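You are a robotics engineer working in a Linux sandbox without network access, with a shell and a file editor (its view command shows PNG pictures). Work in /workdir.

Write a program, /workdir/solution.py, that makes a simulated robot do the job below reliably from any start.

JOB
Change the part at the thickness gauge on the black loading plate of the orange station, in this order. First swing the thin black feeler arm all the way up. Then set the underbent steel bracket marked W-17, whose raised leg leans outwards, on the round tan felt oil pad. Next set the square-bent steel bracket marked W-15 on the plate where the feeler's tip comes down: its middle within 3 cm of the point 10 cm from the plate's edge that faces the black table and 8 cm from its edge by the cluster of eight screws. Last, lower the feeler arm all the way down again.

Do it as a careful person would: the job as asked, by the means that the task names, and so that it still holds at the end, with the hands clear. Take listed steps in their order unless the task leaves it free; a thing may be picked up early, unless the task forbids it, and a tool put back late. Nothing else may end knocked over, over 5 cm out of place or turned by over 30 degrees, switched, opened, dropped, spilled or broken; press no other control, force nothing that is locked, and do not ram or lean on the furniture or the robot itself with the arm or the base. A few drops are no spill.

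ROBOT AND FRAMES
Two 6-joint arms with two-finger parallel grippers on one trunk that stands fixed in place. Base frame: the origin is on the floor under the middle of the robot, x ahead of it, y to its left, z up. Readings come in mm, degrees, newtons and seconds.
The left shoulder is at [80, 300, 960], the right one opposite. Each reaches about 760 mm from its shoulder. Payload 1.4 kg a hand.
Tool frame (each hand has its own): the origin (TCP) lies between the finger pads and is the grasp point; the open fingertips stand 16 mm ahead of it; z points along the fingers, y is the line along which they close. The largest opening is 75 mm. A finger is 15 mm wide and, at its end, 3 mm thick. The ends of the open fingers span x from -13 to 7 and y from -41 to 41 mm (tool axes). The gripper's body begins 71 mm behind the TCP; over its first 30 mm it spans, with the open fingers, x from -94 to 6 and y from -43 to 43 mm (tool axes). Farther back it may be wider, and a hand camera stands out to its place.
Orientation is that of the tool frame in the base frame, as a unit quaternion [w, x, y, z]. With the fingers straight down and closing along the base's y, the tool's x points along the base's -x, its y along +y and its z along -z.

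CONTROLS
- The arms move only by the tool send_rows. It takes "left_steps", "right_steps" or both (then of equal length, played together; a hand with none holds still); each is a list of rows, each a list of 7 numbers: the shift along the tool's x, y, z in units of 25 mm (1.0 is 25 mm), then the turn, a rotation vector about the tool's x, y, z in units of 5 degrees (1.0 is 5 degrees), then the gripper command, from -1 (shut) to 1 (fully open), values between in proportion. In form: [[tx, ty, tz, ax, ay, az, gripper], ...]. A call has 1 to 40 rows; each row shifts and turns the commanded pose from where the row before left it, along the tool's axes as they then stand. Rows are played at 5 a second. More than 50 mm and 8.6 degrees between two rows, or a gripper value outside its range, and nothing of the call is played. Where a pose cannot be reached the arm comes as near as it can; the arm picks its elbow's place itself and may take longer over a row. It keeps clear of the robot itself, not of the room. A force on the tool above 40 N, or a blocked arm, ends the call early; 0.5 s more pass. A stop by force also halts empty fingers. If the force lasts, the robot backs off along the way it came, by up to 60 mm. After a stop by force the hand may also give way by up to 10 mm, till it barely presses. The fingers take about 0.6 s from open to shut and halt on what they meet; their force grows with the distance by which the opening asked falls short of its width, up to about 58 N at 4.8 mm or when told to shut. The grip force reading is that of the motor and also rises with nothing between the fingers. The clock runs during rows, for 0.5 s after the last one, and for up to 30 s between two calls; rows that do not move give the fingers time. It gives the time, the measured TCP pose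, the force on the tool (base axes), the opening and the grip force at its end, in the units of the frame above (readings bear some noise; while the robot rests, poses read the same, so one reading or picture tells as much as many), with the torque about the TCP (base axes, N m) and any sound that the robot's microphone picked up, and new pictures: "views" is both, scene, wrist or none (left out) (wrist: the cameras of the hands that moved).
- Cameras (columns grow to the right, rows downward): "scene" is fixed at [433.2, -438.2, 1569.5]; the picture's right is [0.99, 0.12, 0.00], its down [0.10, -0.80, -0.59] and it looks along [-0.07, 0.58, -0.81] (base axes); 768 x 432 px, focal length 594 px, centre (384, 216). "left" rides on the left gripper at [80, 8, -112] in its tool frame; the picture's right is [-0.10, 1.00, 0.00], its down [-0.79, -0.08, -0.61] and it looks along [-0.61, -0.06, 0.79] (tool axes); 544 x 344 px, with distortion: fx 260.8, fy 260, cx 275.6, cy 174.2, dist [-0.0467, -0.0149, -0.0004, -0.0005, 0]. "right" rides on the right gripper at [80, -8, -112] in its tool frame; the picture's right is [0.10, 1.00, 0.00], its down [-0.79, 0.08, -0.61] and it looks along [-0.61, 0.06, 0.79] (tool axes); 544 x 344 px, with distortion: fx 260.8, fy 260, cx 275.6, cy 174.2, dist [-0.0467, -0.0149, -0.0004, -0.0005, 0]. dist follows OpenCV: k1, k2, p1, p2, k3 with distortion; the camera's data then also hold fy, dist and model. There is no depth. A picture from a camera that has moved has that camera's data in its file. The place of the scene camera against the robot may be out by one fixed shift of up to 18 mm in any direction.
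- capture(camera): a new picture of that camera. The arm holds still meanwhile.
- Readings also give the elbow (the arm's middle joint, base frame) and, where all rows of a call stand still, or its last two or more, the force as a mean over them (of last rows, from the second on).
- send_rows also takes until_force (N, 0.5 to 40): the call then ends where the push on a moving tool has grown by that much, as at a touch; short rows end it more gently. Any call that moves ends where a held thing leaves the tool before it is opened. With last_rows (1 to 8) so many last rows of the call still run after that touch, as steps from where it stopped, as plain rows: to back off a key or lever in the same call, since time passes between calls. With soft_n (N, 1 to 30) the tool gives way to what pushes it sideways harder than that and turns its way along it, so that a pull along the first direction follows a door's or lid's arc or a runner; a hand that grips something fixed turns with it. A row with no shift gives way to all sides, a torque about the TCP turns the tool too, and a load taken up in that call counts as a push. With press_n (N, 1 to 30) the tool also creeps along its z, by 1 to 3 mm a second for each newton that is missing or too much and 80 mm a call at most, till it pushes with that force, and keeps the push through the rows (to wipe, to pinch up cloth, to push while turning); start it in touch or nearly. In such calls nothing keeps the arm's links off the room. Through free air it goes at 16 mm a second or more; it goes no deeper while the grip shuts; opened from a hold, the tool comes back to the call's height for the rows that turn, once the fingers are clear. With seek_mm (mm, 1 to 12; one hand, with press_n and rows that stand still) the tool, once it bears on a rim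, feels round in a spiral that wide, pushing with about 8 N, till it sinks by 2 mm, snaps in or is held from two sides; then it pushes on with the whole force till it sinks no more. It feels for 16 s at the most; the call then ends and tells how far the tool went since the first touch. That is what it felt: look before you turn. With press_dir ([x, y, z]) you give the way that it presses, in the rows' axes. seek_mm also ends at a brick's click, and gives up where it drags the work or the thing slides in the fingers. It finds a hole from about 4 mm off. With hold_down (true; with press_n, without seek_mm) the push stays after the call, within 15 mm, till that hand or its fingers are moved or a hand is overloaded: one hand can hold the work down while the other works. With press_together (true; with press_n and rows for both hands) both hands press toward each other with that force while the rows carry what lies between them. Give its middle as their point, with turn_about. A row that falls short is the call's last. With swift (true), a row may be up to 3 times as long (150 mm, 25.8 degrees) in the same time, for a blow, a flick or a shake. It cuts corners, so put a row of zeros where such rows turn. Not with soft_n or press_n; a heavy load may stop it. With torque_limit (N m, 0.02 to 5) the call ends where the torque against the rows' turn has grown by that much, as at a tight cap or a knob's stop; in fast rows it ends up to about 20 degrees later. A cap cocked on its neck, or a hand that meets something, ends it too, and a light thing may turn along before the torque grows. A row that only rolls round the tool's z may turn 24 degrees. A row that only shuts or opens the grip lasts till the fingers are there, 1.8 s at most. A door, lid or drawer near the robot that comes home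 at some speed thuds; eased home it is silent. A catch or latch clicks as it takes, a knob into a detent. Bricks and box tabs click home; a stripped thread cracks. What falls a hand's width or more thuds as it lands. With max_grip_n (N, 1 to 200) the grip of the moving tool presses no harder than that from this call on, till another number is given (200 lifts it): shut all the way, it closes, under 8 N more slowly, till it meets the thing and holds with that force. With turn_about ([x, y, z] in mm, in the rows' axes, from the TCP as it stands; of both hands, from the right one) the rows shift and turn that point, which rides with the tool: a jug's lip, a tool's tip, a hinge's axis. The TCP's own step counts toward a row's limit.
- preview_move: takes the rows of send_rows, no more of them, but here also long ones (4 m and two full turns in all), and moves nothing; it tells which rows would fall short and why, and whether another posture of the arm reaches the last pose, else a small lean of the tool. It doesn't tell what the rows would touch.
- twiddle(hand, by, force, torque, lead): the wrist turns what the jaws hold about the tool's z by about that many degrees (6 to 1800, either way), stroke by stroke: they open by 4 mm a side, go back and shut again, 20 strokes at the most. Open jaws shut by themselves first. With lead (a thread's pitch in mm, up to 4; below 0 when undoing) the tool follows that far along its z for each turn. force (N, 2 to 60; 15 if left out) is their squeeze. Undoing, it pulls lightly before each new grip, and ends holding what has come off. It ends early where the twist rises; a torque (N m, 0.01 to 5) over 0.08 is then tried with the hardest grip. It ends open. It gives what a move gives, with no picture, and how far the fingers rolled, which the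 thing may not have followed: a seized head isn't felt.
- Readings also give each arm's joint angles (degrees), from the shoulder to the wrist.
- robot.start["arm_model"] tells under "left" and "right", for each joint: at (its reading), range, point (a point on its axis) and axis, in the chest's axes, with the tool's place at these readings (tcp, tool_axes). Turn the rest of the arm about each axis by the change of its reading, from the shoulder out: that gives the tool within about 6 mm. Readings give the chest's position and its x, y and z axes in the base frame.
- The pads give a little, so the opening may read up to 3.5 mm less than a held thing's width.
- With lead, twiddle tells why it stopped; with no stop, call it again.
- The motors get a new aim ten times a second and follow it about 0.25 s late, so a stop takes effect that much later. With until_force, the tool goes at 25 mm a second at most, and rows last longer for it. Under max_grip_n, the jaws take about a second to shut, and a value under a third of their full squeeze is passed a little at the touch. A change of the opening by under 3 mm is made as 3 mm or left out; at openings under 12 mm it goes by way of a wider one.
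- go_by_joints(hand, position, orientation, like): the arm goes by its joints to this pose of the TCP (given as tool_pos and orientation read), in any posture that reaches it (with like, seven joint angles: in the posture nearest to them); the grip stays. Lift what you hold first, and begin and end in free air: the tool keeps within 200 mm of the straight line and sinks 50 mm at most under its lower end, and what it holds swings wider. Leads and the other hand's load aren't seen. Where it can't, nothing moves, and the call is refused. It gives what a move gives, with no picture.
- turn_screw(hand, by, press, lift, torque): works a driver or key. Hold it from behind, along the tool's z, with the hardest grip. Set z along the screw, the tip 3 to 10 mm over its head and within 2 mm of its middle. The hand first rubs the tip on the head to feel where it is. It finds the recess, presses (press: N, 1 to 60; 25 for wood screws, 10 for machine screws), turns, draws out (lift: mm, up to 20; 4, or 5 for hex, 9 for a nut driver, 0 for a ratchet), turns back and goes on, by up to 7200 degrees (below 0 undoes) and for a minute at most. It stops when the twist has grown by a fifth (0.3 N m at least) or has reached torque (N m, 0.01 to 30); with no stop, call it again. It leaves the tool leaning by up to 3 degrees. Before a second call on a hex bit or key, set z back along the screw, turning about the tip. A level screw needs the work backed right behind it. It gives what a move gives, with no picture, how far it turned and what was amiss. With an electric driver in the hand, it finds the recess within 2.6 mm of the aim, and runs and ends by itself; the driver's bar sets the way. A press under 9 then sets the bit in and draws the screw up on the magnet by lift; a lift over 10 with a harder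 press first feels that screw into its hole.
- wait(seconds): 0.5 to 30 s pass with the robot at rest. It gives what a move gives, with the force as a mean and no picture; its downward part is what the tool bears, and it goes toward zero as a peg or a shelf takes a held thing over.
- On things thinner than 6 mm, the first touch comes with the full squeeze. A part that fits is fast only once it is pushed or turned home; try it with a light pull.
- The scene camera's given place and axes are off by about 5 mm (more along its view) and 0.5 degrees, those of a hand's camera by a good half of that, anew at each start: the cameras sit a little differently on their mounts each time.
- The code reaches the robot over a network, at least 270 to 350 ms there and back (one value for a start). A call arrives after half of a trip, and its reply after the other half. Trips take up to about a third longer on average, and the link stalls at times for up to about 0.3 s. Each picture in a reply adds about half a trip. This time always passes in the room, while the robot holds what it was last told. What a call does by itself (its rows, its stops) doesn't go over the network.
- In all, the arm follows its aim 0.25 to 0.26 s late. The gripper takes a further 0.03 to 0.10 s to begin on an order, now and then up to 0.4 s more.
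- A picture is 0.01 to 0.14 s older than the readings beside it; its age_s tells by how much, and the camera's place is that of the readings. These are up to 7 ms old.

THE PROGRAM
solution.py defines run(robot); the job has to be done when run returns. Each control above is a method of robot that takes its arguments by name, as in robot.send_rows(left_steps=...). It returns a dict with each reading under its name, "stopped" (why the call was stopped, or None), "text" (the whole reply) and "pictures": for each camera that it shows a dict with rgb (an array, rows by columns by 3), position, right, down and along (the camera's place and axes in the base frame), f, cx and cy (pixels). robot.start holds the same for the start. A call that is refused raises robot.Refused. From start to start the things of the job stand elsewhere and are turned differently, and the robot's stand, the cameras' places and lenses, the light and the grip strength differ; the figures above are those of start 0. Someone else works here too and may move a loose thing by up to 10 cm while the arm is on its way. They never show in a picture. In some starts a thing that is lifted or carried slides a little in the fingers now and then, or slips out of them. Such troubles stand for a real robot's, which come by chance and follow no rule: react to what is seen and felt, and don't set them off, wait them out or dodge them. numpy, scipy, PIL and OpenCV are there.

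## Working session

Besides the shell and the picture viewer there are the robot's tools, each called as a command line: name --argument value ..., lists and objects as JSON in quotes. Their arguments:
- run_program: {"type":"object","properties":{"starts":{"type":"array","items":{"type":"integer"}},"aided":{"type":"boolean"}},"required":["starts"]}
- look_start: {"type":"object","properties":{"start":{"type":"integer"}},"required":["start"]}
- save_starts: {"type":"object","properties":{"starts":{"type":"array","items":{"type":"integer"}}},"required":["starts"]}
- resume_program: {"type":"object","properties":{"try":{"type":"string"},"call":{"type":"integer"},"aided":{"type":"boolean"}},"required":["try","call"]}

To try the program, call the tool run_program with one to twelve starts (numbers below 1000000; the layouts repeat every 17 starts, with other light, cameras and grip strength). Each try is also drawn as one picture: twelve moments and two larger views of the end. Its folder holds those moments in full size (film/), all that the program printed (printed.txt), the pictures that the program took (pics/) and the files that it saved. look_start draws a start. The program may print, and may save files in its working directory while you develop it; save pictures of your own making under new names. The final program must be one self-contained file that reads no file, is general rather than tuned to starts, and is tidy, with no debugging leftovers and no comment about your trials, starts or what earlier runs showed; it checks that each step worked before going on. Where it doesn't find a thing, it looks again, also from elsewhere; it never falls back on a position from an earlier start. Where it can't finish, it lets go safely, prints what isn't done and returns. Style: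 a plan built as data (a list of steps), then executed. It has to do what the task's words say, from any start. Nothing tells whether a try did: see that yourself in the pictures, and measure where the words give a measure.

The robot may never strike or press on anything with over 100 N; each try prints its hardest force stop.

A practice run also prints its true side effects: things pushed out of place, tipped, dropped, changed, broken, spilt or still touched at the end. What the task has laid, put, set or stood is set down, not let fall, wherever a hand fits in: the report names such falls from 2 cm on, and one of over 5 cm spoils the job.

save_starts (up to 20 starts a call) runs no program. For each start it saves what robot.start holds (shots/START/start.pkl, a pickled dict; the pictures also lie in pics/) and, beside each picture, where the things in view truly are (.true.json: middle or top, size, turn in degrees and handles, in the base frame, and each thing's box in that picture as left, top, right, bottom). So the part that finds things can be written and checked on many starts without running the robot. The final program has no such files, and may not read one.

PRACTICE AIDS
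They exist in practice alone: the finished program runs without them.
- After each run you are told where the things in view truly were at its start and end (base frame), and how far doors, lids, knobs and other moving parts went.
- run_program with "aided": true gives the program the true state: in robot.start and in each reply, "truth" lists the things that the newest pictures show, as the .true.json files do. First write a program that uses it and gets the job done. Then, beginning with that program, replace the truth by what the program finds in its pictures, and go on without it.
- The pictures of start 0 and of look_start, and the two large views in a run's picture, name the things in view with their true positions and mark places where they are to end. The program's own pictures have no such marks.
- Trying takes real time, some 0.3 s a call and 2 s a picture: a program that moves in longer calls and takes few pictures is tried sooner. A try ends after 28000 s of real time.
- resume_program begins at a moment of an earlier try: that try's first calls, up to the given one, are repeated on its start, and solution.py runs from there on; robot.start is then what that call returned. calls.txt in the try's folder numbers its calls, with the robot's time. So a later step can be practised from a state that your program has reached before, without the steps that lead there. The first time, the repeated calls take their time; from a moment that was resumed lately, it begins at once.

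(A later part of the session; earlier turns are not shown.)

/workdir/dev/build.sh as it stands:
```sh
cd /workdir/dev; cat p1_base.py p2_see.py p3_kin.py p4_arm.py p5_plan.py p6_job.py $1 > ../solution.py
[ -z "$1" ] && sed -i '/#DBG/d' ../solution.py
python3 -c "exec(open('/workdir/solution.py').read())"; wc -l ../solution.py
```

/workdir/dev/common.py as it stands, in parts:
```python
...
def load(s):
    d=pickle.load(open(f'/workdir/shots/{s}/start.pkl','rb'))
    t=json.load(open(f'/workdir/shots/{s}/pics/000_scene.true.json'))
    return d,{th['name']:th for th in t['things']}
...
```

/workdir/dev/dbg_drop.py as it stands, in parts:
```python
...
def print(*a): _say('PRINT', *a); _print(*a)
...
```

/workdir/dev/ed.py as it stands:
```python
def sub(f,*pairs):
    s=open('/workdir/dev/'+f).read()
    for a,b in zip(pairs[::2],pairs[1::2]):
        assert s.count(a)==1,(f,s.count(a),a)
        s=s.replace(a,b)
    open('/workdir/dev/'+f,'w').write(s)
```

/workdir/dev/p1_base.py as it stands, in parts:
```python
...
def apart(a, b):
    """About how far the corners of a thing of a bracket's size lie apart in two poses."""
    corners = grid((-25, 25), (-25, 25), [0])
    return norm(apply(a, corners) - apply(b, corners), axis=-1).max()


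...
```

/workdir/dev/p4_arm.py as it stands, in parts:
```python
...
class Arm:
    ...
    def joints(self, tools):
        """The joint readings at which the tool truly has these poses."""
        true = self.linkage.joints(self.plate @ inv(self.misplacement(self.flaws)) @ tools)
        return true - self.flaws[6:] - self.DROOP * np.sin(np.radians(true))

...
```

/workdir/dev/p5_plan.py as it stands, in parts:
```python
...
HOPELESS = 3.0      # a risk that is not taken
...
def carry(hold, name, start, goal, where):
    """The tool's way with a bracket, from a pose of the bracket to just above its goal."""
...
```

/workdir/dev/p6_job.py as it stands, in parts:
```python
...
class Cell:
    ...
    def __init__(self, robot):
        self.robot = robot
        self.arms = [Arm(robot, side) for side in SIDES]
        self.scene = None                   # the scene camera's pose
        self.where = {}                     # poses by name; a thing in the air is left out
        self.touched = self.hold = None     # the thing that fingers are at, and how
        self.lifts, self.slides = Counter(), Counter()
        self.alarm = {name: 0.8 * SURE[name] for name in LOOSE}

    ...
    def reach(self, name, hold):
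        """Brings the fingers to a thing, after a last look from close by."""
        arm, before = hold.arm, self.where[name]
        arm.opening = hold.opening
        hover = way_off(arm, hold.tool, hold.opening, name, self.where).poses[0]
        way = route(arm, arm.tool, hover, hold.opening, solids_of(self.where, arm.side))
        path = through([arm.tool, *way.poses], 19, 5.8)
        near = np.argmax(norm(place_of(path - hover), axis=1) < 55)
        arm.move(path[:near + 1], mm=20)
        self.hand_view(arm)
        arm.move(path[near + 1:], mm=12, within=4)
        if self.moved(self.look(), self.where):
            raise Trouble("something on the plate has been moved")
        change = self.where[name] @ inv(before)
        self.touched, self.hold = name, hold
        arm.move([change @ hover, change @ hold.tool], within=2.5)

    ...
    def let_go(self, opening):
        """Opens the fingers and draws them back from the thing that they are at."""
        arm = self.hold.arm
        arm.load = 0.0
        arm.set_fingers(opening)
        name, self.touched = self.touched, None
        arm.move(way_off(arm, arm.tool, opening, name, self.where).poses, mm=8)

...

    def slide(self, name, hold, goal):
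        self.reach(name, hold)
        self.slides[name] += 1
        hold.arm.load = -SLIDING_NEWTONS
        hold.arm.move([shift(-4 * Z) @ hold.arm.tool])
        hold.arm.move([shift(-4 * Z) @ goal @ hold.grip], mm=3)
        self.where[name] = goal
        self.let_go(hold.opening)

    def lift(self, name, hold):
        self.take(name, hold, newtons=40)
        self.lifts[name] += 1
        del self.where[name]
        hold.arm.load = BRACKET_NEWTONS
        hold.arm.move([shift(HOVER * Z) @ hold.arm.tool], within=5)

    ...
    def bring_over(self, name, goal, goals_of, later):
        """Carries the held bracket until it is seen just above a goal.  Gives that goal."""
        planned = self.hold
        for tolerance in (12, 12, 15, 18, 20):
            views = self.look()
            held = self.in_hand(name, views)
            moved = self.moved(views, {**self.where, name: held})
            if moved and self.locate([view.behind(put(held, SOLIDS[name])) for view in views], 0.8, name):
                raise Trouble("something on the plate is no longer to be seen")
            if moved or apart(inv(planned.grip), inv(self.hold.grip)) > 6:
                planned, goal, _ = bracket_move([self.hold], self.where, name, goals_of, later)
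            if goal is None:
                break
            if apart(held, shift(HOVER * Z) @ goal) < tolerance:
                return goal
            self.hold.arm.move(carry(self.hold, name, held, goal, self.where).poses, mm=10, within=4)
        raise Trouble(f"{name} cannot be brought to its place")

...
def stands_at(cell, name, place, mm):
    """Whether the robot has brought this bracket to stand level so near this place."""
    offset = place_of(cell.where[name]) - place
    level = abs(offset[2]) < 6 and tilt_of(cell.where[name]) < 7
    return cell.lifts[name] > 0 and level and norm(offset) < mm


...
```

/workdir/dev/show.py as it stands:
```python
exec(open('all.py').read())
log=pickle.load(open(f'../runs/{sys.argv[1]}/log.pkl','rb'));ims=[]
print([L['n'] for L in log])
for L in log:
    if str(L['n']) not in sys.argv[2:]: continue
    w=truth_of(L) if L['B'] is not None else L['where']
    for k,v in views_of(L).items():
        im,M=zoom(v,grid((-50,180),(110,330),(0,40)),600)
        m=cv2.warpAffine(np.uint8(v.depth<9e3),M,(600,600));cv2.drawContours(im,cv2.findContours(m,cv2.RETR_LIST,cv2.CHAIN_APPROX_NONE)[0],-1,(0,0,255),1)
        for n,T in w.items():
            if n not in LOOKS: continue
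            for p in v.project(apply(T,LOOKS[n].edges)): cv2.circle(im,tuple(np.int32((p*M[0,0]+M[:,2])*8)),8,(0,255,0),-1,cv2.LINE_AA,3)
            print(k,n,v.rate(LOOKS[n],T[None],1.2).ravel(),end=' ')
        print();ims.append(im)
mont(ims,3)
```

run_program --starts '[510,511,512,513,514,515,516,517]' --aided true

```text
start 510: the program ran to its end; ended at 301 s after 147 calls; force stops 0; side effects: none; picture: runs/021_start510/film.png
truly, at the start (base frame, mm): thickness feeler arm middle [547.0, -112.0, 808.0], turned to -0.0 degrees (shut 0.0, open 40.0); underbent steel bracket middle [447.0, 32.0, 817.0], turned -178.0 degrees; felt oil pad middle [529.0, 116.0, 809.0], turned 123.0 degrees; steel angle bracket middle [595.0, -35.0, 820.0], turned 87.0 degrees; thickness feeler spot top [470.0, -11.0, 800.0], turned 45.0 degrees; thin steel cover plate middle [732.0, -378.0, 761.0], turned 41.0 degrees; third sensor pin middle [508.0, -652.0, 767.0], slid to -0.0 (shut 0.0, open 0.0)
truly, at the end (base frame, mm): thickness feeler arm middle [548.0, -112.0, 810.0], turned to 0.5 degrees (shut 0.0, open 40.0); underbent steel bracket middle [528.0, 112.0, 836.0], turned 164.0 degrees; felt oil pad middle [529.0, 117.0, 809.0], turned 122.0 degrees; steel angle bracket middle [499.0, -35.0, 820.0], turned -4.0 degrees; thickness feeler spot top [470.0, -11.0, 800.0], turned 45.0 degrees
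truly, parts that move: thickness feeler arm turns from 0 (shut) to 40 (open) degrees: -0 at the start, -0 to 40 on the way, 0.5 at the end; third sensor pin slides from 0 (shut) to 0 (open) mm: -0 at the start, -0 to -0 on the way, -0 at the end
Step: swing the feeler arm all the way up
Step: set W-17 on the oil pad
Trouble: injected drop of W-17
Step: set W-17 on the oil pad
Step: set W-15 at the gauge
Trouble: injected drop of W-15
Step: set W-15 at the gauge
Step: lower the feeler arm all the way
The job is done.

start 511: the program ran to its end; ended at 282 s after 139 calls; force stops 0; side effects: none; picture: runs/021_start511/film.png
truly, at the start (base frame, mm): thickness feeler arm middle [583.0, -76.0, 808.0], turned to -0.0 degrees (shut 0.0, open 40.0); underbent steel bracket middle [493.0, 59.0, 817.0], turned -164.0 degrees; felt oil pad middle [565.0, 158.0, 809.0], turned 148.0 degrees; steel angle bracket middle [631.0, 55.0, 820.0], turned -47.0 degrees; thickness feeler spot top [506.0, 25.0, 800.0], turned 45.0 degrees; thin steel cover plate middle [767.0, -343.0, 761.0], turned 41.0 degrees
truly, at the end (base frame, mm): thickness feeler arm middle [583.0, -77.0, 810.0], turned to 0.5 degrees (shut 0.0, open 40.0); underbent steel bracket middle [559.0, 152.0, 836.0], turned -179.0 degrees; felt oil pad middle [565.0, 158.0, 809.0], turned 148.0 degrees; steel angle bracket middle [533.0, 2.0, 820.0], turned -5.0 degrees; thickness feeler spot top [506.0, 25.0, 800.0], turned 45.0 degrees
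truly, parts that move: thickness feeler arm turns from 0 (shut) to 40 (open) degrees: -0 at the start, -0 to 40 on the way, 0.5 at the end
Step: swing the feeler arm all the way up
Step: set W-17 on the oil pad
Trouble: injected drop of W-17
Step: set W-15 at the gauge
Step: set W-15 at the gauge
Trouble: injected drop of W-15
Step: set W-15 at the gauge
Step: lower the feeler arm all the way
The job is done.

start 512: the program ran to its end; ended at 280 s after 131 calls; force stops 0; side effects: none; picture: runs/021_start512/film.png
truly, at the start (base frame, mm): thickness feeler arm middle [512.0, -76.0, 808.0], turned to -0.0 degrees (shut 0.0, open 40.0); underbent steel bracket middle [501.0, 7.0, 817.0], turned -42.0 degrees; felt oil pad middle [463.0, 132.0, 809.0], turned 128.0 degrees; steel angle bracket middle [576.0, 45.0, 820.0], turned 144.0 degrees; thickness feeler spot top [435.0, 25.0, 800.0], turned 45.0 degrees; thin steel cover plate middle [697.0, -343.0, 761.0], turned 41.0 degrees; third sensor pin middle [473.0, -616.0, 767.0], slid to -0.0 (shut 0.0, open 0.0); degreaser pad middle [815.0, -260.0, 776.0], turned 45.0 degrees; thick steel cover plate middle [795.0, -449.0, 761.0], turned 50.0 degrees
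truly, at the end (base frame, mm): thickness feeler arm middle [512.0, -77.0, 810.0], turned to 0.5 degrees (shut 0.0, open 40.0); underbent steel bracket middle [467.0, 137.0, 836.0], turned -59.0 degrees; felt oil pad middle [463.0, 132.0, 809.0], turned 128.0 degrees; steel angle bracket middle [451.0, -12.0, 820.0], turned 135.0 degrees; thickness feeler spot top [435.0, 25.0, 800.0], turned 45.0 degrees
truly, parts that move: thickness feeler arm turns from 0 (shut) to 40 (open) degrees: -0 at the start, -0 to 40 on the way, 0.5 at the end; third sensor pin slides from 0 (shut) to 0 (open) mm: -0 at the start, -0 to -0 on the way, -0 at the end
Step: swing the feeler arm all the way up
Step: set W-17 on the oil pad
Trouble: injected drop of W-17
Step: set W-17 on the oil pad
Step: set W-15 at the gauge
Trouble: injected drop of W-15
Step: set W-15 at the gauge
Step: lower the feeler arm all the way
The job is done.

start 513: the program ran to its end; ended at 349 s after 176 calls; force stops 0; side effects: none; picture: runs/021_start513/film.png
truly, at the start (base frame, mm): thickness feeler arm middle [547.0, -112.0, 808.0], turned to -0.0 degrees (shut 0.0, open 40.0); underbent steel bracket middle [430.0, 31.0, 817.0], turned 88.0 degrees; felt oil pad middle [564.0, 87.0, 809.0], turned -144.0 degrees; steel angle bracket middle [609.0, 2.0, 820.0], turned -47.0 degrees; thickness feeler spot top [470.0, -11.0, 800.0], turned 45.0 degrees; thin steel cover plate middle [732.0, -378.0, 761.0], turned 41.0 degrees; third sensor pin middle [508.0, -652.0, 767.0], slid to -0.0 (shut 0.0, open 0.0); wide jaw gripper middle [158.0, 627.0, 735.0], turned 45.0 degrees
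truly, at the end (base frame, mm): thickness feeler arm middle [548.0, -112.0, 810.0], turned to 0.5 degrees (shut 0.0, open 40.0); underbent steel bracket middle [568.0, 92.0, 836.0], turned 55.0 degrees; felt oil pad middle [564.0, 87.0, 809.0], turned -144.0 degrees; steel angle bracket middle [498.0, -33.0, 820.0], turned -4.0 degrees; thickness feeler spot top [470.0, -11.0, 800.0], turned 45.0 degrees
truly, parts that move: thickness feeler arm turns from 0 (shut) to 40 (open) degrees: -0 at the start, -0 to 40 on the way, 0.5 at the end; third sensor pin slides from 0 (shut) to 0 (open) mm: -0 at the start, -0 to -0 on the way, -0 at the end
Step: swing the feeler arm all the way up
Step: set W-17 on the oil pad
Trouble: injected drop of W-17
Step: set W-17 on the oil pad
Trouble: something on the plate has been moved
Step: set W-17 on the oil pad
Step: set W-15 at the gauge
Step: set W-15 at the gauge
Trouble: injected drop of W-15
Step: set W-15 at the gauge
Step: lower the feeler arm all the way
The job is done.

start 514: the program ran to its end; ended at 373 s after 193 calls; force stops 0; side effects: none; picture: runs/021_start514/film.png
truly, at the start (base frame, mm): thickness feeler arm middle [547.0, -41.0, 808.0], turned to -0.0 degrees (shut 0.0, open 40.0); underbent steel bracket middle [463.0, 97.0, 817.0], turned 38.0 degrees; felt oil pad middle [541.0, 165.0, 809.0], turned -52.0 degrees; steel angle bracket middle [596.0, 59.0, 820.0], turned 157.0 degrees; thickness feeler spot top [470.0, 60.0, 800.0], turned 45.0 degrees; thin steel cover plate middle [732.0, -308.0, 761.0], turned 41.0 degrees
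truly, at the end (base frame, mm): thickness feeler arm middle [548.0, -41.0, 810.0], turned to 0.5 degrees (shut 0.0, open 40.0); underbent steel bracket middle [542.0, 167.0, 836.0], turned 75.0 degrees; felt oil pad middle [541.0, 165.0, 809.0], turned -52.0 degrees; steel angle bracket middle [498.0, 38.0, 820.0], turned -4.0 degrees; thickness feeler spot top [470.0, 60.0, 800.0], turned 45.0 degrees
truly, parts that move: thickness feeler arm turns from 0 (shut) to 40 (open) degrees: -0 at the start, -0 to 40 on the way, 0.5 at the end
Step: swing the feeler arm all the way up
Step: set W-17 on the oil pad
Trouble: injected drop of W-17
Step: set W-17 on the oil pad
Step: set W-15 at the gauge
Trouble: injected drop of W-15
Step: set W-15 at the gauge
Trouble: W-15 cannot be brought to its place
Step: set W-15 at the gauge
Step: lower the feeler arm all the way
Trouble: something on the plate has been moved
Step: lower the feeler arm all the way
The job is done.

start 515: the program ran to its end; ended at 282 s after 142 calls; force stops 0; side effects: none; picture: runs/021_start515/film.png
truly, at the start (base frame, mm): thickness feeler arm middle [583.0, -76.0, 808.0], turned to -0.0 degrees (shut 0.0, open 40.0); underbent steel bracket middle [475.0, 53.0, 817.0], turned 146.0 degrees; felt oil pad middle [571.0, 120.0, 809.0], turned 2.0 degrees; steel angle bracket middle [607.0, 2.0, 820.0], turned 116.0 degrees; thickness feeler spot top [506.0, 25.0, 800.0], turned 45.0 degrees; thin steel cover plate middle [767.0, -343.0, 761.0], turned 41.0 degrees
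truly, at the end (base frame, mm): thickness feeler arm middle [583.0, -77.0, 810.0], turned to 0.5 degrees (shut 0.0, open 40.0); underbent steel bracket middle [569.0, 113.0, 836.0], turned 152.0 degrees; felt oil pad middle [571.0, 120.0, 809.0], turned 2.0 degrees; steel angle bracket middle [521.0, -11.0, 820.0], turned 136.0 degrees; thickness feeler spot top [506.0, 25.0, 800.0], turned 45.0 degrees
truly, parts that move: thickness feeler arm turns from 0 (shut) to 40 (open) degrees: -0 at the start, -0 to 40 on the way, 0.5 at the end
Step: swing the feeler arm all the way up
Step: set W-17 on the oil pad
Trouble: injected drop of W-17
Step: set W-17 on the oil pad
Step: set W-15 at the gauge
Trouble: injected drop of W-15
Step: set W-15 at the gauge
Step: lower the feeler arm all the way
The job is done.

start 516: the program ran to its end; ended at 278 s after 137 calls; force stops 0; side effects: none; picture: runs/021_start516/film.png
truly, at the start (base frame, mm): thickness feeler arm middle [547.0, -112.0, 808.0], turned to -0.0 degrees (shut 0.0, open 40.0); underbent steel bracket middle [489.0, 6.0, 817.0], turned -141.0 degrees; felt oil pad middle [546.0, 102.0, 809.0], turned 152.0 degrees; steel angle bracket middle [607.0, -27.0, 820.0], turned -19.0 degrees; thickness feeler spot top [470.0, -11.0, 800.0], turned 45.0 degrees; thin steel cover plate middle [732.0, -378.0, 761.0], turned 41.0 degrees; third sensor pin middle [508.0, -652.0, 767.0], slid to -0.0 (shut 0.0, open 0.0); wide jaw gripper middle [158.0, 627.0, 735.0], turned 45.0 degrees
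truly, at the end (base frame, mm): thickness feeler arm middle [548.0, -112.0, 810.0], turned to 0.5 degrees (shut 0.0, open 40.0); underbent steel bracket middle [555.0, 101.0, 836.0], turned -90.0 degrees; felt oil pad middle [546.0, 102.0, 809.0], turned 152.0 degrees; steel angle bracket middle [499.0, -37.0, 820.0], turned -24.0 degrees; thickness feeler spot top [470.0, -11.0, 800.0], turned 45.0 degrees
truly, parts that move: thickness feeler arm turns from 0 (shut) to 40 (open) degrees: -0 at the start, -0 to 40 on the way, 0.5 at the end; third sensor pin slides from 0 (shut) to 0 (open) mm: -0 at the start, -0 to -0 on the way, -0 at the end
Step: swing the feeler arm all the way up
Step: set W-17 on the oil pad
Trouble: injected drop of W-17
Step: set W-17 on the oil pad
Step: set W-15 at the gauge
Trouble: injected drop of W-15
Step: set W-15 at the gauge
Step: lower the feeler arm all the way
The job is done.

start 517: the program ran to its end; ended at 278 s after 142 calls; force stops 0; side effects: none; picture: runs/021_start517/film.png
truly, at the start (base frame, mm): thickness feeler arm middle [547.0, -112.0, 808.0], turned to -0.0 degrees (shut 0.0, open 40.0); underbent steel bracket middle [470.0, 4.0, 817.0], turned -88.0 degrees; felt oil pad middle [546.0, 99.0, 809.0], turned -60.0 degrees; steel angle bracket middle [588.0, -19.0, 820.0], turned 29.0 degrees; thickness feeler spot top [470.0, -11.0, 800.0], turned 45.0 degrees; thin steel cover plate middle [732.0, -378.0, 761.0], turned 41.0 degrees; third sensor pin middle [508.0, -652.0, 767.0], slid to -0.0 (shut 0.0, open 0.0); wide jaw gripper middle [158.0, 627.0, 735.0], turned 45.0 degrees
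truly, at the end (base frame, mm): thickness feeler arm middle [548.0, -112.0, 810.0], turned to 0.5 degrees (shut 0.0, open 40.0); underbent steel bracket middle [546.0, 101.0, 836.0], turned -29.0 degrees; felt oil pad middle [546.0, 99.0, 809.0], turned -60.0 degrees; steel angle bracket middle [494.0, -38.0, 820.0], turned -15.0 degrees; thickness feeler spot top [470.0, -11.0, 800.0], turned 45.0 degrees
truly, parts that move: thickness feeler arm turns from 0 (shut) to 40 (open) degrees: -0 at the start, -0 to 40 on the way, 0.5 at the end; third sensor pin slides from 0 (shut) to 0 (open) mm: -0 at the start, -0 to -0 on the way, -0 at the end
Step: swing the feeler arm all the way up
Step: set W-17 on the oil pad
Trouble: injected drop of W-17
Step: set W-17 on the oil pad
Step: set W-15 at the gauge
Trouble: injected drop of W-15
Step: set W-15 at the gauge
Step: lower the feeler arm all the way
The job is done.
```

```bash
cd /workdir/dev; python3 scan.py 021; awk '/injected drop of W-15/{f=1} f' ../runs/021_start514/trace.txt | grep -v '^    #' | cut -c1-330 | head -70
```

```text
021_start510 #50 loc W-17 e6 q0.56; #61 inhand err [ 5  3 14] slid [ 1  2 -1] [-0 -0 -2] q0.63; #76 W-15 r r0.19 o56; #91 miss [ 5 -2 16]; #98 loc W-15 e1 q0.24 cpu 58
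021_start511 #50 W-15 l r0.13 o0; #61 miss [10 -5  1]; #86 miss [ 3 -6 18] cpu 46
021_start512 #40 miss [ 1 -4 13]; #83 miss [ 4 -5  6] cpu 52
021_start513 #79 inhand err [-7  0  8] slid [-4 -0 -3] [ 2 -2 -4] q0.34; #90 W-15 r r0.15 o0; #101 miss [10  2 -0]; #124 miss [  2 -12  22] cpu 64
021_start514 #22 miss [ -0  14 -10]; #112 miss [  4 -13  -1]; #116 miss [ 10 -26  -1]; #122 miss [ 15 -36  -5]; #126 miss [ 11 -27  -4]; #130 miss [  8 -21  -2] cpu 66
021_start515 #91 miss [ 4 -7 19]; #126 feeler r r0.28 o36 cpu 51
021_start516 #29 W-17 l r0.36 o75; #50 W-17 l r0.43 o75; #87 miss [ 0 -6 15] cpu 50
021_start517 #91 miss [ 6 -2 19] cpu 53
PRINT Trouble: injected drop of W-15
  move l to [ 75 155 122] miss [-0.1  0.8 -5.4] [ 0.3  0.1 -0.1] q[-27  49  40  55   2  -2] 
  move l to [  4 490 264] miss [-0.3 -0.1  2.4] [-0.4 -0.5  0.1] q[-13 -20  91  82 -13  20] 
 #96 LOCATE feeler 39.4 q0.36/208 [true 39.7] | pad [139 264   0] y2 t0 q0.48/94 [true [141 264] z0 y-97 t0] | W-17 [145 265  19] y28 t0 q0.33/204 [true [144 265] z19 y30 t0] | W-15 [120 154   0] y102 t0 q0.32/149 [true [122 153] z0 y104 t0] |
PRINT Step: set W-15 at the gauge
TAKE W-15 left risk 0.04 open 32 tilt 34 skew [-5  0  5] at [ 1 24 30] cpu 40
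  move l to [ 77 208 110] miss [-0.5  1   0.2] [ 0.1 -0   0.1] q[-25  38  60  49  -1   6] 
  #98 fix l n14.8 jump [ 1.2 -0.6  0.1] 0.2 rest 0.8
  move l to [ 89 163  86] miss [ 1.1 -0   2.1] [-0.1  0   0.1] q[-26  51  43  52   1   5] 
  #100 fix l n8.7 jump [ 0.4 -0.4  0.3] 0.2 rest 0.6
  moved False
  move l to [100 149  30] miss [ 1.2 -0.1  0.1] [ 0.1 -0  -0 ] q[-25  59  41  46   2   3] [true [122 153] z0 y104 t0]
  move l to [101 149  50] miss [0.9 0.1 3.1] [-0.7 -0.3 -0.1] q[-25  58  38  51   2   3] [true [123 156] z22 y109 t5]
  #109 fix l n5.9 jump [-2.7 -1.4 -0.8] 0.1 rest 2.4
  in hand W-15 [124 156  25] y111 t8 [true [123 156] z22 y109 t5] slid [ 0.9 -3   1.1] [-3.1  0.4  0.3] q0.55
  moved False
  move l to [  5 236  56] miss [  4.5 -13.1  -0.7] [-3.5 -1.3 -0.1] q[-24  65  21 102 -35 105] [true [ 18 196] z25 y8 t2]
  #113 fix l n10.3 jump [ 3.9 -3.1  0.1] 1.4 rest 2.0
  in hand W-15 [ 16 194  26] y9 t6 [true [ 18 196] z25 y8 t2] slid [1.2 2.8 0.1] [-1  -0.1  2.3] q0.49
  moved False
  move l to [  4 238  58] miss [  9.8 -26.1  -0.7] [-6.3 -2.1  0 ] q[-25  66  18 102 -34 103] [true [ 19 189] z27 y10 t2]
  #117 fix l n8.8 jump [ 1.5 -0.1  0 ] 0.9 rest 1.9
  in hand W-15 [ 19 187  28] y10 t7 [true [ 19 189] z27 y10 t2] slid [ 0.2 -0.1  0.7] [-0.4  0.8  0.1] q0.51
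  moved False
  move l to [  4 238  60] miss [ 14.7 -35.5  -5.3] [-8.9 -3.3 -0.1] q[-25  69  13 102 -35 103] [true [ 22 177] z24 y9 t5]
  #123 fix l n8.8 jump [-0.8 -0.9 -0.1] 0.7 rest 1.0
  in hand W-15 [ 21 175  28] y9 t9 [true [ 22 177] z24 y9 t5] slid [-3.3  0.1  0.5] [ 0.8  0.8 -0 ] q0.49
  moved False
  move l to [  7 239  59] miss [ 11.1 -26.8  -4.3] [-6.9 -2.7 -0 ] q[-24  67  17 102 -36 103] [true [ 23 187] z24 y10 t3]
  #127 fix l n8.7 jump [ 0.1 -1.5 -0.5] 0.8 rest 1.4
  in hand W-15 [ 21 185  25] y10 t7 [true [ 23 187] z24 y10 t3] slid [1.4 0.4 0.2] [ 0  -0.7  0.1] q0.47
  moved False
  move l to [  6 239  57] miss [  7.6 -20.7  -2.3] [-5.1 -2   0 ] q[-24  66  19 102 -35 103] [true [ 21 194] z25 y10 t1]
PRINT Trouble: W-15 cannot be brought to its place
  move l to [ 13 218  32] miss [0.2 0.4 0.3] [ 0  -0.1  0.2] q[-24  65  25  96 -35 103] [true [ 21 194] z2 y10 t1]
  move l to [-14 214  64] miss [ 0.4  1.8 -4.4] [ 0.9  0  -0.1] q[-27  62  25  98 -35  99] 
  move l to [  4 490 264] miss [-0  -0   0.7] [-0.3 -0.2  0.1] q[-13 -20  91  83 -13  20] 
 #138 LOCATE feeler 39.3 q0.30/275 [true 39.7] | pad [139 263   0] y2 t0 q0.47/93 [true [141 264] z0 y-97 t0] | W-17 [144 265  19] y29 t0 q0.31/206 [true [144 265] z19 y30 t0] | W-15 [ 20 194   0] y9 t0 q0.33/169 [true [ 21 195] z0 y11 t0] |
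PRINT Step: set W-15 at the gauge
TAKE W-15 right risk 0.03 open 32 tilt 36 skew [ -1  -0 -10] at [-5 24 28] cpu 52
  move r to [-26 225 107] miss [ 1.7 -0.1  1 ] [ 0  -0.3  0.2] q[38 31 72 40  3 -4] 
  #140 fix r n13.8 jump [ 1.7 -2.9 -0.1] 0.1 rest 0.2
  move r to [  4 218  86] miss [-0.8  0.9 -0.5] [0  0.2 0 ] q[38 39 65 40  4 -5] 
  #143 fix r n13.8 jump [ 0.4 -0.2  0.2] 0.2 rest 0.2
  moved False
  move r to [ 11 216  28] miss [-0.4  0.1  0.9] [0.2 0.1 0.1] q[38 44 69 30  4 -6] [true [ 21 195] z0 y11 t0]
  move r to [ 10 216  47] miss [ 0.1 -0.6 -2.3] [ 0.1  0.2 -0 ] q[38 43 67 33  5 -6] [true [ 18 192] z17 y0 t0]
  #149 fix r n15.7 jump [-0.1 -0.6 -0.8] 0.1 rest 0.4
  in hand W-15 [ 17 190  16] y-2 t4 [true [ 18 192] z17 y0 t0] slid [-1.2 -0.2  1.5] [ 3.9 -1.7  0.1] q0.57
  moved False
  move r to [ 34 224  49] miss [ 0.8 -0.8  2.5] [-0.3 -0.5 -0 ] q[ 43  54  45  53 -22  42] [true [ 23 202] z22 y-48 t4]
  #153 fix r n16.6 jump [ 1.7 -1.9  0.7] 0.3 rest 1.0
  in hand W-15 [ 23 201  24] y-49 t2 [true [ 23 202] z22 y-48 t4] slid [-1.4 -0.5 -1.7] [-1.9  0.7  0.1] q0.52
  moved False
  move r to [ 34 224  31] miss [0.2 1.9 4.5] [ 0.7  0.1 -0.5] q[ 44  56  45  52 -24  43] [true [ 21 206] z6 y-49 t2]
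  move r to [ 34 224  25] miss [0.4 0.8 3.3] [ 0.2 -0.1  0.2] q[ 44  56  45  51 -24  43] [true [ 22 206] z0 y-49 t2]
  move r to [ 20 240  82] miss [-0.5 -0.3 -3.9] [-0.1  0.7 -0.1] q[ 46  50  44  60 -25  44] 
  move r to [-284  288  275] miss [0.5 0.1 1.3] [ 0.2 -0.5  0.4] q[ 51 -24  92  78  -9  13] 
 #166 LOCATE feeler 39.4 q0.34/285 [true 39.7] | pad [140 264   0] y0 t0 q0.45/95 [true [141 264] z0 y-97 t0] | W-17 [145 265  19] y29 t0 q0.30/203 [true [144 265] z19 y30 t0] | W-15 [ 20 205   0] y-50 t0 q0.47/205 [true [ 21 205] z0 y-49 t0] |
PRINT Step: lower the feeler arm all the way
TAKE feeler right risk 0.11 open 36 tilt 26 skew [-0 -0 -0] at [  0 174  30] cpu 57
  move r to [-64 118 193] miss [-1  -0.7 -1.5] [-0.2  0.3 -0.4] q[17 34 50 74 15 68] 
  #168 fix r n10.9 jump [ 2.1 -0.4  1.8] 0.3 rest 0.4
  move r to [-25  88 178] miss [0.2 0.3 0.8] [0.1 0.1 0 ] q[15 47 33 80 18 80] 
  #171 fix r n9.9 jump [ 1.5 -0.2  0.5] 0.2 rest 0.6
  moved True
PRINT Trouble: something on the plate has been moved
  move r to [-284  288  275] miss [-0  -0.7 -0.2] [-0.2 -0.2  0.1] q[ 51 -24  92  78  -9  14] 
 #177 LOCATE feeler 39.5 q0.33/288 [true 39.7] | pad [139 264   0] y5 t0 q0.45/95 [true [141 264] z0 y-97 t0] | W-17 [146 264  19] y28 t0 q0.28/203 [true [144 265] z19 y30 t0] | W-15 [ 20 205   0] y-50 t0 q0.47/204 [true [ 21 205] z0 y-49 t0] |
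PRINT Step: lower the feeler arm all the way
```

```bash
cd /workdir/dev; cat > t22.py <<'EOF'
import sys
__name__='x'
exec(open('off.py').read())
a=ARMS['left'];print(a.linkage.limits.T, np.array(_r.start['arm_model']['left']['range']).T)
for run,lo,hi in (('021_start514',110,134),('019_start220',20,25)):
    for s in pickle.load(open(f'../runs/{run}/sends.pkl','rb')):
        if lo<=s['n']<=hi: print(s['n'],'cmd',a.linkage.joints(s['sent']),'read',a.linkage.joints(s['read']),s['left_joint angles'][4],s['left_contact_force'])
EOF
python3 t22.py; python3 show.py 021_start514 117 2>&1 | tail -2
```

```text
[[-173.   -88.    10.   -74.2  -88.  -118. ]
 [ 148.   118.   161.3  101.8   88.   118. ]] [[-148.  -88.    0.    2.  -88.    2. -118.]
 [ 173.  118.    0.  175.   88.  178.  118.]]
112 cmd [-24.6  65.1  20.8 101.8 -34.9 104.9] read [-24.4  64.2  22.4 101.  -34.9 104.6] 87.4 [-7.4, 2.7, -1.0]
116 cmd [-25.   66.7  17.3 101.8 -34.4 102.2] read [-24.7  66.8  16.5 102.6 -34.6 102.6] 88.5 [-5.4, 2.4, -1.2]
120 cmd [-24.3  69.2  12.  101.9 -35.7 103.5] read [-24.4  69.3  13.1 101.5 -35.2 103.2] 87.5 [-8.3, 2.9, -2.3]
121 cmd [-24.8  68.   11.5 101.9 -34.8 103.5] read [-24.7  69.   11.2 102.2 -34.8 103.1] 88.9 [5.4, -2.2, -1.2]
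122 cmd [-24.3  67.9  13.7 101.6 -34.9 103.5] read [-24.4  68.4  14.  101.6 -34.9 103.4] 88.0 [1.0, -1.7, -0.6]
126 cmd [-23.5  66.4  16.7 101.8 -36.6 103.7] read [-23.7  66.3  18.6 100.7 -35.7 103.5] 87.3 [3.3, -0.8, -1.8]
130 cmd [-24.4  65.3  19.  101.8 -35.2 102.4] read [-24.2  65.8  19.3 101.9 -35.1 102.6] 88.1 [4.9, -1.1, -0.3]
131 cmd [-24.4  65.   25.9  95.7 -34.9 102.2] read [-24.1  65.   26.   95.8 -35.1 102.4] 82.3 [2.0, -0.1, 0.0]
132 cmd [-24.4  65.   25.9  95.7 -34.9 102.2] read [-24.2  65.1  25.8  96.  -35.  102.4] 82.3 [0.9, -0.3, 0.2]
133 cmd [-27.5  61.4  24.6  98.4 -35.6  98.3] read [-27.3  62.7  24.2  98.9 -35.1  98.9] 84.9 [0.0, -0.1, -1.9]
134 cmd [-12.3 -21.1  90.7  82.7 -12.8  19.3] read [-12.6 -20.7  90.9  82.4 -12.8  19.6] 68.6 [0.5, -1.0, -0.6]
20 cmd [ -8.1  19.2 114.6   9.4   5.7  -3.4] read [ -8.1  18.9 113.9  10.2   5.5  -3.3] -3.6 [1.6, -0.1, 2.9]
21 cmd [ -8.1  19.2 114.6   9.4   5.7  -3.4] read [ -8.1  19.  114.4   9.3   5.8  -3.2] -4.4 [0.2, 0.4, 0.9]
22 cmd [-5.3 59.5 12.7 96.7  1.8 -2. ] read [ -5.3  63.8  10.3 102.9   1.8  -2.2] 89.4 [8.5, -0.8, -0.2]
23 cmd [-5.3 59.5 12.7 96.7  1.8 -2. ] read [-5.4 60.3 10.  97.8  1.8 -2.2] 84.6 [3.3, -0.1, 1.1]
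24 cmd [-6.1 35.6 53.9 77.9  1.7 -2.9] read [-5.9 36.6 55.3 77.4  1.7 -2.5] 63.6 [-0.1, 0.7, -3.3]
25 cmd [  3.2 -27.9  96.1  92.5  -0.8   6.2] read [  3.1 -27.5  96.7  92.   -0.5   6. ] 78.2 [0.4, -1.4, -0.6]
    h=max(i.shape[0] for i in ims);w=max(i.shape[1] for i in ims)
ValueError: max() iterable argument is empty
```

```bash
cd /workdir/dev; cat > /tmp/e.py <<'EOF'
import sys; sys.path.insert(0,'.')
from ed import sub
sub('p6_job.py',
'''        self.lifts, self.slides = Counter(), Counter()
''','''        self.placed = set()                 # the brackets that were set down since they were lifted
        self.slides = Counter()
''',
'''        self.lifts[name] += 1
''','''        self.placed.discard(name)
''',
'''        self.where[name] = goal
        self.let_go(self.hold.release)
''','''        self.where[name] = goal
        self.placed.add(name)
        self.let_go(self.hold.release)
''',
'"""Whether the robot has brought this bracket to stand level so near this place."""','"""Whether the robot has set this bracket down, and it stands level so near this place."""',
'cell.lifts[name] > 0 and level','name in cell.placed and level',
'"something on the plate has been moved"','"something on the plate is not seen where it was"',
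'''            if moved or apart(inv(planned.grip), inv(self.hold.grip)) > 6:
''','''            slid = apart(inv(planned.grip), inv(self.hold.grip)) > 6
            if moved or slid or carry(self.hold, name, held, goal, self.where).risk > HOPELESS:
''',
'''    def slide(self, name, hold, goal):
''','''    def slide(self, name, hold, goal):
        print(f"{name} stands in a tight spot and is drawn out first.")
''')
EOF
python3 /tmp/e.py; grep -n "lifts" *.py | grep -v sol_v; bash build.sh dbg_drop.py
```

```text
1480 ../solution.py
```

run_program --starts '[511,514,518,520,522,523,524,526]' --aided true

```text
start 511: the program ran to its end; ended at 332 s after 160 calls; force stops 0; side effects: none; picture: runs/022_start511/film.png
truly, at the start (base frame, mm): thickness feeler arm middle [583.0, -76.0, 808.0], turned to -0.0 degrees (shut 0.0, open 40.0); underbent steel bracket middle [493.0, 59.0, 817.0], turned -164.0 degrees; felt oil pad middle [565.0, 158.0, 809.0], turned 148.0 degrees; steel angle bracket middle [631.0, 55.0, 820.0], turned -47.0 degrees; thickness feeler spot top [506.0, 25.0, 800.0], turned 45.0 degrees; thin steel cover plate middle [767.0, -343.0, 761.0], turned 41.0 degrees
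truly, at the end (base frame, mm): thickness feeler arm middle [583.0, -77.0, 810.0], turned to 0.5 degrees (shut 0.0, open 40.0); underbent steel bracket middle [563.0, 152.0, 836.0], turned 179.0 degrees; felt oil pad middle [565.0, 158.0, 809.0], turned 148.0 degrees; steel angle bracket middle [534.0, 1.0, 820.0], turned -4.0 degrees; thickness feeler spot top [506.0, 25.0, 800.0], turned 45.0 degrees
truly, parts that move: thickness feeler arm turns from 0 (shut) to 40 (open) degrees: -0 at the start, -0 to 40 on the way, 0.5 at the end
Step: swing the feeler arm all the way up
Step: set W-17 on the oil pad
Trouble: injected drop of W-17
Step: set W-17 on the oil pad
Step: set W-15 at the gauge
W-15 stands in a tight spot and is drawn out first.
Step: set W-15 at the gauge
Trouble: injected drop of W-15
Step: set W-15 at the gauge
Step: lower the feeler arm all the way
The job is done.

start 514: the program ran to its end; ended at 362 s after 174 calls; force stops 0; side effects: none; picture: runs/022_start514/film.png
truly, at the start (base frame, mm): thickness feeler arm middle [547.0, -41.0, 808.0], turned to -0.0 degrees (shut 0.0, open 40.0); underbent steel bracket middle [463.0, 97.0, 817.0], turned 38.0 degrees; felt oil pad middle [541.0, 165.0, 809.0], turned -52.0 degrees; steel angle bracket middle [596.0, 59.0, 820.0], turned 157.0 degrees; thickness feeler spot top [470.0, 60.0, 800.0], turned 45.0 degrees; thin steel cover plate middle [732.0, -308.0, 761.0], turned 41.0 degrees
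truly, at the end (base frame, mm): thickness feeler arm middle [548.0, -41.0, 810.0], turned to 0.5 degrees (shut 0.0, open 40.0); underbent steel bracket middle [541.0, 168.0, 836.0], turned 76.0 degrees; felt oil pad middle [541.0, 165.0, 809.0], turned -52.0 degrees; steel angle bracket middle [496.0, 35.0, 820.0], turned -13.0 degrees; thickness feeler spot top [470.0, 60.0, 800.0], turned 45.0 degrees
truly, parts that move: thickness feeler arm turns from 0 (shut) to 40 (open) degrees: -0 at the start, -0 to 40 on the way, 0.5 at the end
Step: swing the feeler arm all the way up
Step: set W-17 on the oil pad
Trouble: injected drop of W-17
Step: set W-17 on the oil pad
Step: set W-15 at the gauge
Trouble: injected drop of W-15
Step: set W-15 at the gauge
Trouble: something on the plate is no longer to be seen
Step: set W-15 at the gauge
Step: lower the feeler arm all the way
Trouble: something on the plate is not seen where it was
Step: lower the feeler arm all the way
The job is done.

start 518: the program ran to its end; ended at 383 s after 191 calls; force stops 0; side effects: none; picture: runs/022_start518/film.png
truly, at the start (base frame, mm): thickness feeler arm middle [512.0, -76.0, 808.0], turned to -0.0 degrees (shut 0.0, open 40.0); underbent steel bracket middle [407.0, 50.0, 817.0], turned 55.0 degrees; felt oil pad middle [490.0, 115.0, 809.0], turned -106.0 degrees; steel angle bracket middle [546.0, 25.0, 820.0], turned -44.0 degrees; thickness feeler spot top [435.0, 25.0, 800.0], turned 45.0 degrees; thin steel cover plate middle [697.0, -343.0, 761.0], turned 41.0 degrees; third sensor pin middle [473.0, -616.0, 767.0], slid to -0.0 (shut 0.0, open 0.0); degreaser pad middle [815.0, -260.0, 776.0], turned 45.0 degrees; thick steel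 cover plate middle [795.0, -449.0, 761.0], turned 50.0 degrees
truly, at the end (base frame, mm): thickness feeler arm middle [512.0, -77.0, 810.0], turned to 0.5 degrees (shut 0.0, open 40.0); underbent steel bracket middle [495.0, 124.0, 836.0], turned 1.0 degrees; felt oil pad middle [491.0, 116.0, 809.0], turned -107.0 degrees; steel angle bracket middle [460.0, -2.0, 820.0], turned -15.0 degrees; thickness feeler spot top [435.0, 25.0, 800.0], turned 45.0 degrees
truly, parts that move: thickness feeler arm turns from 0 (shut) to 40 (open) degrees: -0 at the start, -0 to 40 on the way, 0.5 at the end; third sensor pin slides from 0 (shut) to 0 (open) mm: -0 at the start, -0 to -0 on the way, -0 at the end
Step: swing the feeler arm all the way up
Step: set W-17 on the oil pad
Trouble: injected drop of W-17
Step: set W-17 on the oil pad
Step: set W-17 on the oil pad
Step: set W-17 on the oil pad
Step: set W-15 at the gauge
Trouble: injected drop of W-15
Step: set W-15 at the gauge
Step: lower the feeler arm all the way
The job is done.

start 520: the program ran to its end; ended at 278 s after 139 calls; force stops 0; side effects: none; picture: runs/022_start520/film.png
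truly, at the start (base frame, mm): thickness feeler arm middle [516.0, 308.0, 808.0], turned to -0.0 degrees (shut 0.0, open 40.0); underbent steel bracket middle [430.0, 346.0, 817.0], turned 91.0 degrees; felt oil pad middle [322.0, 453.0, 809.0], turned -13.0 degrees; steel angle bracket middle [462.0, 453.0, 820.0], turned 85.0 degrees; thickness feeler spot top [390.0, 325.0, 800.0], turned 90.0 degrees
truly, at the end (base frame, mm): thickness feeler arm middle [517.0, 308.0, 810.0], turned to 0.5 degrees (shut 0.0, open 40.0); underbent steel bracket middle [323.0, 458.0, 836.0], turned 60.0 degrees; felt oil pad middle [321.0, 453.0, 809.0], turned -13.0 degrees; steel angle bracket middle [430.0, 321.0, 820.0], turned -20.0 degrees; thickness feeler spot top [390.0, 325.0, 800.0], turned 90.0 degrees
truly, parts that move: thickness feeler arm turns from 0 (shut) to 40 (open) degrees: -0 at the start, -0 to 40 on the way, 0.5 at the end
Step: swing the feeler arm all the way up
Step: set W-17 on the oil pad
Trouble: injected drop of W-17
Step: set W-17 on the oil pad
Step: set W-15 at the gauge
Trouble: injected drop of W-15
Step: set W-15 at the gauge
Step: lower the feeler arm all the way
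The job is done.

start 522: the program ran to its end; ended at 346 s after 168 calls; force stops 0; side effects: none; picture: runs/022_start522/film.png
truly, at the start (base frame, mm): thickness feeler arm middle [547.0, -112.0, 808.0], turned to -0.0 degrees (shut 0.0, open 40.0); underbent steel bracket middle [448.0, 8.0, 817.0], turned -32.0 degrees; felt oil pad middle [545.0, 76.0, 809.0], turned -38.0 degrees; steel angle bracket middle [581.0, -55.0, 820.0], turned 39.0 degrees; thickness feeler spot top [470.0, -11.0, 800.0], turned 45.0 degrees; thin steel cover plate middle [732.0, -378.0, 761.0], turned 41.0 degrees; third sensor pin middle [508.0, -652.0, 767.0], slid to -0.0 (shut 0.0, open 0.0); wide jaw gripper middle [158.0, 627.0, 735.0], turned 45.0 degrees
truly, at the end (base frame, mm): thickness feeler arm middle [548.0, -112.0, 810.0], turned to 0.5 degrees (shut 0.0, open 40.0); underbent steel bracket middle [547.0, 80.0, 836.0], turned -1.0 degrees; felt oil pad middle [545.0, 76.0, 809.0], turned -38.0 degrees; steel angle bracket middle [502.0, -34.0, 820.0], turned -5.0 degrees; thickness feeler spot top [470.0, -11.0, 800.0], turned 45.0 degrees
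truly, parts that move: thickness feeler arm turns from 0 (shut) to 40 (open) degrees: -0 at the start, -0 to 40 on the way, 0.5 at the end; third sensor pin slides from 0 (shut) to 0 (open) mm: -0 at the start, -0 to -0 on the way, -0 at the end
Step: swing the feeler arm all the way up
Step: set W-17 on the oil pad
Trouble: something on the plate is not seen where it was
Step: set W-17 on the oil pad
Trouble: injected drop of W-17
Step: set W-17 on the oil pad
W-17 stands in a tight spot and is drawn out first.
Step: set W-17 on the oil pad
Step: set W-15 at the gauge
Trouble: injected drop of W-15
Step: set W-15 at the gauge
Step: lower the feeler arm all the way
The job is done.

start 523: the program ran to its end; ended at 403 s after 187 calls; force stops 0; side effects: bracket tipped; picture: runs/022_start523/film.png
truly, at the start (base frame, mm): thickness feeler arm middle [512.0, -76.0, 808.0], turned to -0.0 degrees (shut 0.0, open 40.0); underbent steel bracket middle [395.0, 70.0, 817.0], turned 117.0 degrees; felt oil pad middle [483.0, 148.0, 809.0], turned -90.0 degrees; steel angle bracket middle [528.0, -43.0, 820.0], turned -76.0 degrees; thickness feeler spot top [435.0, 25.0, 800.0], turned 45.0 degrees; thin steel cover plate middle [697.0, -343.0, 761.0], turned 41.0 degrees; third sensor pin middle [473.0, -616.0, 767.0], slid to -0.0 (shut 0.0, open 0.0); degreaser pad middle [815.0, -260.0, 776.0], turned 45.0 degrees; thick steel cover plate middle [795.0, -449.0, 761.0], turned 50.0 degrees
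truly, at the end (base frame, mm): thickness feeler arm middle [512.0, -77.0, 810.0], turned to 0.5 degrees (shut 0.0, open 40.0); underbent steel bracket middle [483.0, 153.0, 840.0], turned -133.0 degrees; felt oil pad middle [483.0, 148.0, 809.0], turned -90.0 degrees; steel angle bracket middle [460.0, 1.0, 820.0], turned -15.0 degrees; thickness feeler spot top [435.0, 25.0, 800.0], turned 45.0 degrees
truly, parts that move: thickness feeler arm turns from 0 (shut) to 40 (open) degrees: -0 at the start, -0 to 40 on the way, 0.5 at the end; third sensor pin slides from 0 (shut) to 0 (open) mm: -0 at the start, -0 to -0 on the way, -0 at the end
Step: swing the feeler arm all the way up
Step: set W-17 on the oil pad
Trouble: injected drop of W-17
Step: set W-17 on the oil pad
W-17 stands in a tight spot and is drawn out first.
Step: set W-17 on the oil pad
Step: set W-15 at the gauge
Trouble: injected drop of W-15
Step: set W-15 at the gauge
Step: lower the feeler arm all the way
The job is done.

start 524: the program ran to its end; ended at 325 s after 159 calls; force stops 0; side effects: none; picture: runs/022_start524/film.png
truly, at the start (base frame, mm): thickness feeler arm middle [547.0, -112.0, 808.0], turned to -0.0 degrees (shut 0.0, open 40.0); underbent steel bracket middle [429.0, 33.0, 817.0], turned -98.0 degrees; felt oil pad middle [549.0, 105.0, 809.0], turned 45.0 degrees; steel angle bracket middle [632.0, 6.0, 820.0], turned -30.0 degrees; thickness feeler spot top [470.0, -11.0, 800.0], turned 45.0 degrees; thin steel cover plate middle [732.0, -378.0, 761.0], turned 41.0 degrees; third sensor pin middle [508.0, -652.0, 767.0], slid to -0.0 (shut 0.0, open 0.0); wide jaw gripper middle [158.0, 627.0, 735.0], turned 45.0 degrees
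truly, at the end (base frame, mm): thickness feeler arm middle [548.0, -112.0, 810.0], turned to 0.5 degrees (shut 0.0, open 40.0); underbent steel bracket middle [555.0, 115.0, 836.0], turned -15.0 degrees; felt oil pad middle [551.0, 107.0, 809.0], turned 47.0 degrees; steel angle bracket middle [501.0, -37.0, 820.0], turned -25.0 degrees; thickness feeler spot top [470.0, -11.0, 800.0], turned 45.0 degrees
truly, parts that move: thickness feeler arm turns from 0 (shut) to 40 (open) degrees: -0 at the start, -0 to 40 on the way, 0.5 at the end; third sensor pin slides from 0 (shut) to 0 (open) mm: -0 at the start, -0 to -0 on the way, -0 at the end
Step: swing the feeler arm all the way up
Step: set W-17 on the oil pad
Trouble: injected drop of W-17
Step: set W-17 on the oil pad
Step: set W-15 at the gauge
W-15 stands in a tight spot and is drawn out first.
Step: set W-15 at the gauge
Trouble: injected drop of W-15
Step: set W-15 at the gauge
Step: lower the feeler arm all the way
The job is done.

start 526: the program ran to its end; ended at 290 s after 142 calls; force stops 0; side effects: none; picture: runs/022_start526/film.png
truly, at the start (base frame, mm): thickness feeler arm middle [516.0, 258.0, 808.0], turned to -0.0 degrees (shut 0.0, open 40.0); underbent steel bracket middle [391.0, 300.0, 817.0], turned -99.0 degrees; felt oil pad middle [334.0, 403.0, 809.0], turned -81.0 degrees; steel angle bracket middle [504.0, 362.0, 820.0], turned 118.0 degrees; thickness feeler spot top [390.0, 275.0, 800.0], turned 90.0 degrees
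truly, at the end (base frame, mm): thickness feeler arm middle [517.0, 258.0, 810.0], turned to 0.5 degrees (shut 0.0, open 40.0); underbent steel bracket middle [335.0, 401.0, 836.0], turned -150.0 degrees; felt oil pad middle [333.0, 404.0, 809.0], turned -81.0 degrees; steel angle bracket middle [431.0, 273.0, 820.0], turned -11.0 degrees; thickness feeler spot top [390.0, 275.0, 800.0], turned 90.0 degrees
truly, parts that move: thickness feeler arm turns from 0 (shut) to 40 (open) degrees: -0 at the start, -0 to 39.7 on the way, 0.5 at the end
Step: swing the feeler arm all the way up
Step: set W-17 on the oil pad
Trouble: injected drop of W-17
Step: set W-17 on the oil pad
Step: set W-15 at the gauge
Trouble: injected drop of W-15
Step: set W-15 at the gauge
Step: lower the feeler arm all the way
The job is done.
```

```bash
cd /workdir/dev; python3 scan.py 022; bash build.sh
```

```text
022_start511 #62 inhand err [1 3 2] slid [9 2 3] [-1  2 -2] q0.60; #78 W-15 l r0.13 o0; #87 miss [10 -5  1]; #110 miss [ 4 -8 18] cpu 60
022_start514 #22 miss [ 1 12 -8]; #97 loc W-17 e6 q0.29; #114 loc pad e125 q0.12; #114 loc W-17 e27 q0.61; #122 loc W-17 e6 q0.30; #158 loc W-17 e0 q0.25; #174 loc W-17 e0 q0.25 cpu 74
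022_start518 #50 loc W-17 e5 q0.31; #50 W-17 r r0.28 o32; #61 inhand err [ 1  1 19] slid [ 0 -2 -3] [ 4 -3  1] q0.39; #65 inhand err [ 0  1 23] slid [-5  1 -3] [-1  3 -3] q0.43; #87 inhand err [ 0  2 22] slid [-9  1  6] [-5  2 -1] q0.46; #91 inhand err [ 0  0 24] slid [ 1 -0 -3] [-1 -0 -0] q0.43; #103 jump [-4 -4  0]; #142 miss [ 2 -5 18] cpu 76
022_start520 #23 miss [ 0 13 -8]; #91 miss [  6 -16  22] cpu 55
022_start522 #61 W-17 r r0.24 o0; #70 miss [12 -1 -0]; #114 miss [ 2 -6 16]; #136 inhand err [-4 -6  8] slid [ 0 -4  0] [ 0 -0  1] q0.62 cpu 66
022_start523 #50 loc W-17 e6 q0.26; #50 W-17 l r0.25 o0; #59 miss [ 9  0 -3]; #66 loc W-17 e7 q0.26; #76 inhand err [-5  1 20] slid [-2  1 -3] [ 0  1 -2] q0.29; #80 inhand err [ 1 -6 25] slid [ 0 -0 -5] [2 2 6] q0.31; #84 inhand err [-1 -6 24] slid [ 1 -1  3] [ 2  0 -5] q0.25; #91 miss [ 2 -7  6]; #98 loc W-17 e8 q0.22; #104 loc W-17 e7 q0.23; #125 loc W-17 e7 q0.21; #131 loc W-17 e7 q0.22; #159 loc W-17 e8 q0.23; #165 loc W-17 e7 q0.24; #181 loc W-17 e8 q0.21; #187 loc W-17 e7 q0.22 cpu 91
022_start524 #76 W-15 r r0.18 o0; #86 miss [ 7 -7  1]; #108 miss [  3 -10  22] cpu 60
022_start526 #13 feeler l r0.40 o36; #22 miss [  2  14 -12]; #29 W-17 l r0.28 o56; #60 inhand err [-1 -3  7] slid [ 1 -1 -0] [-1  4  2] q0.64; #94 miss [ 0 -0 22] cpu 59
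1381 ../solution.py
```

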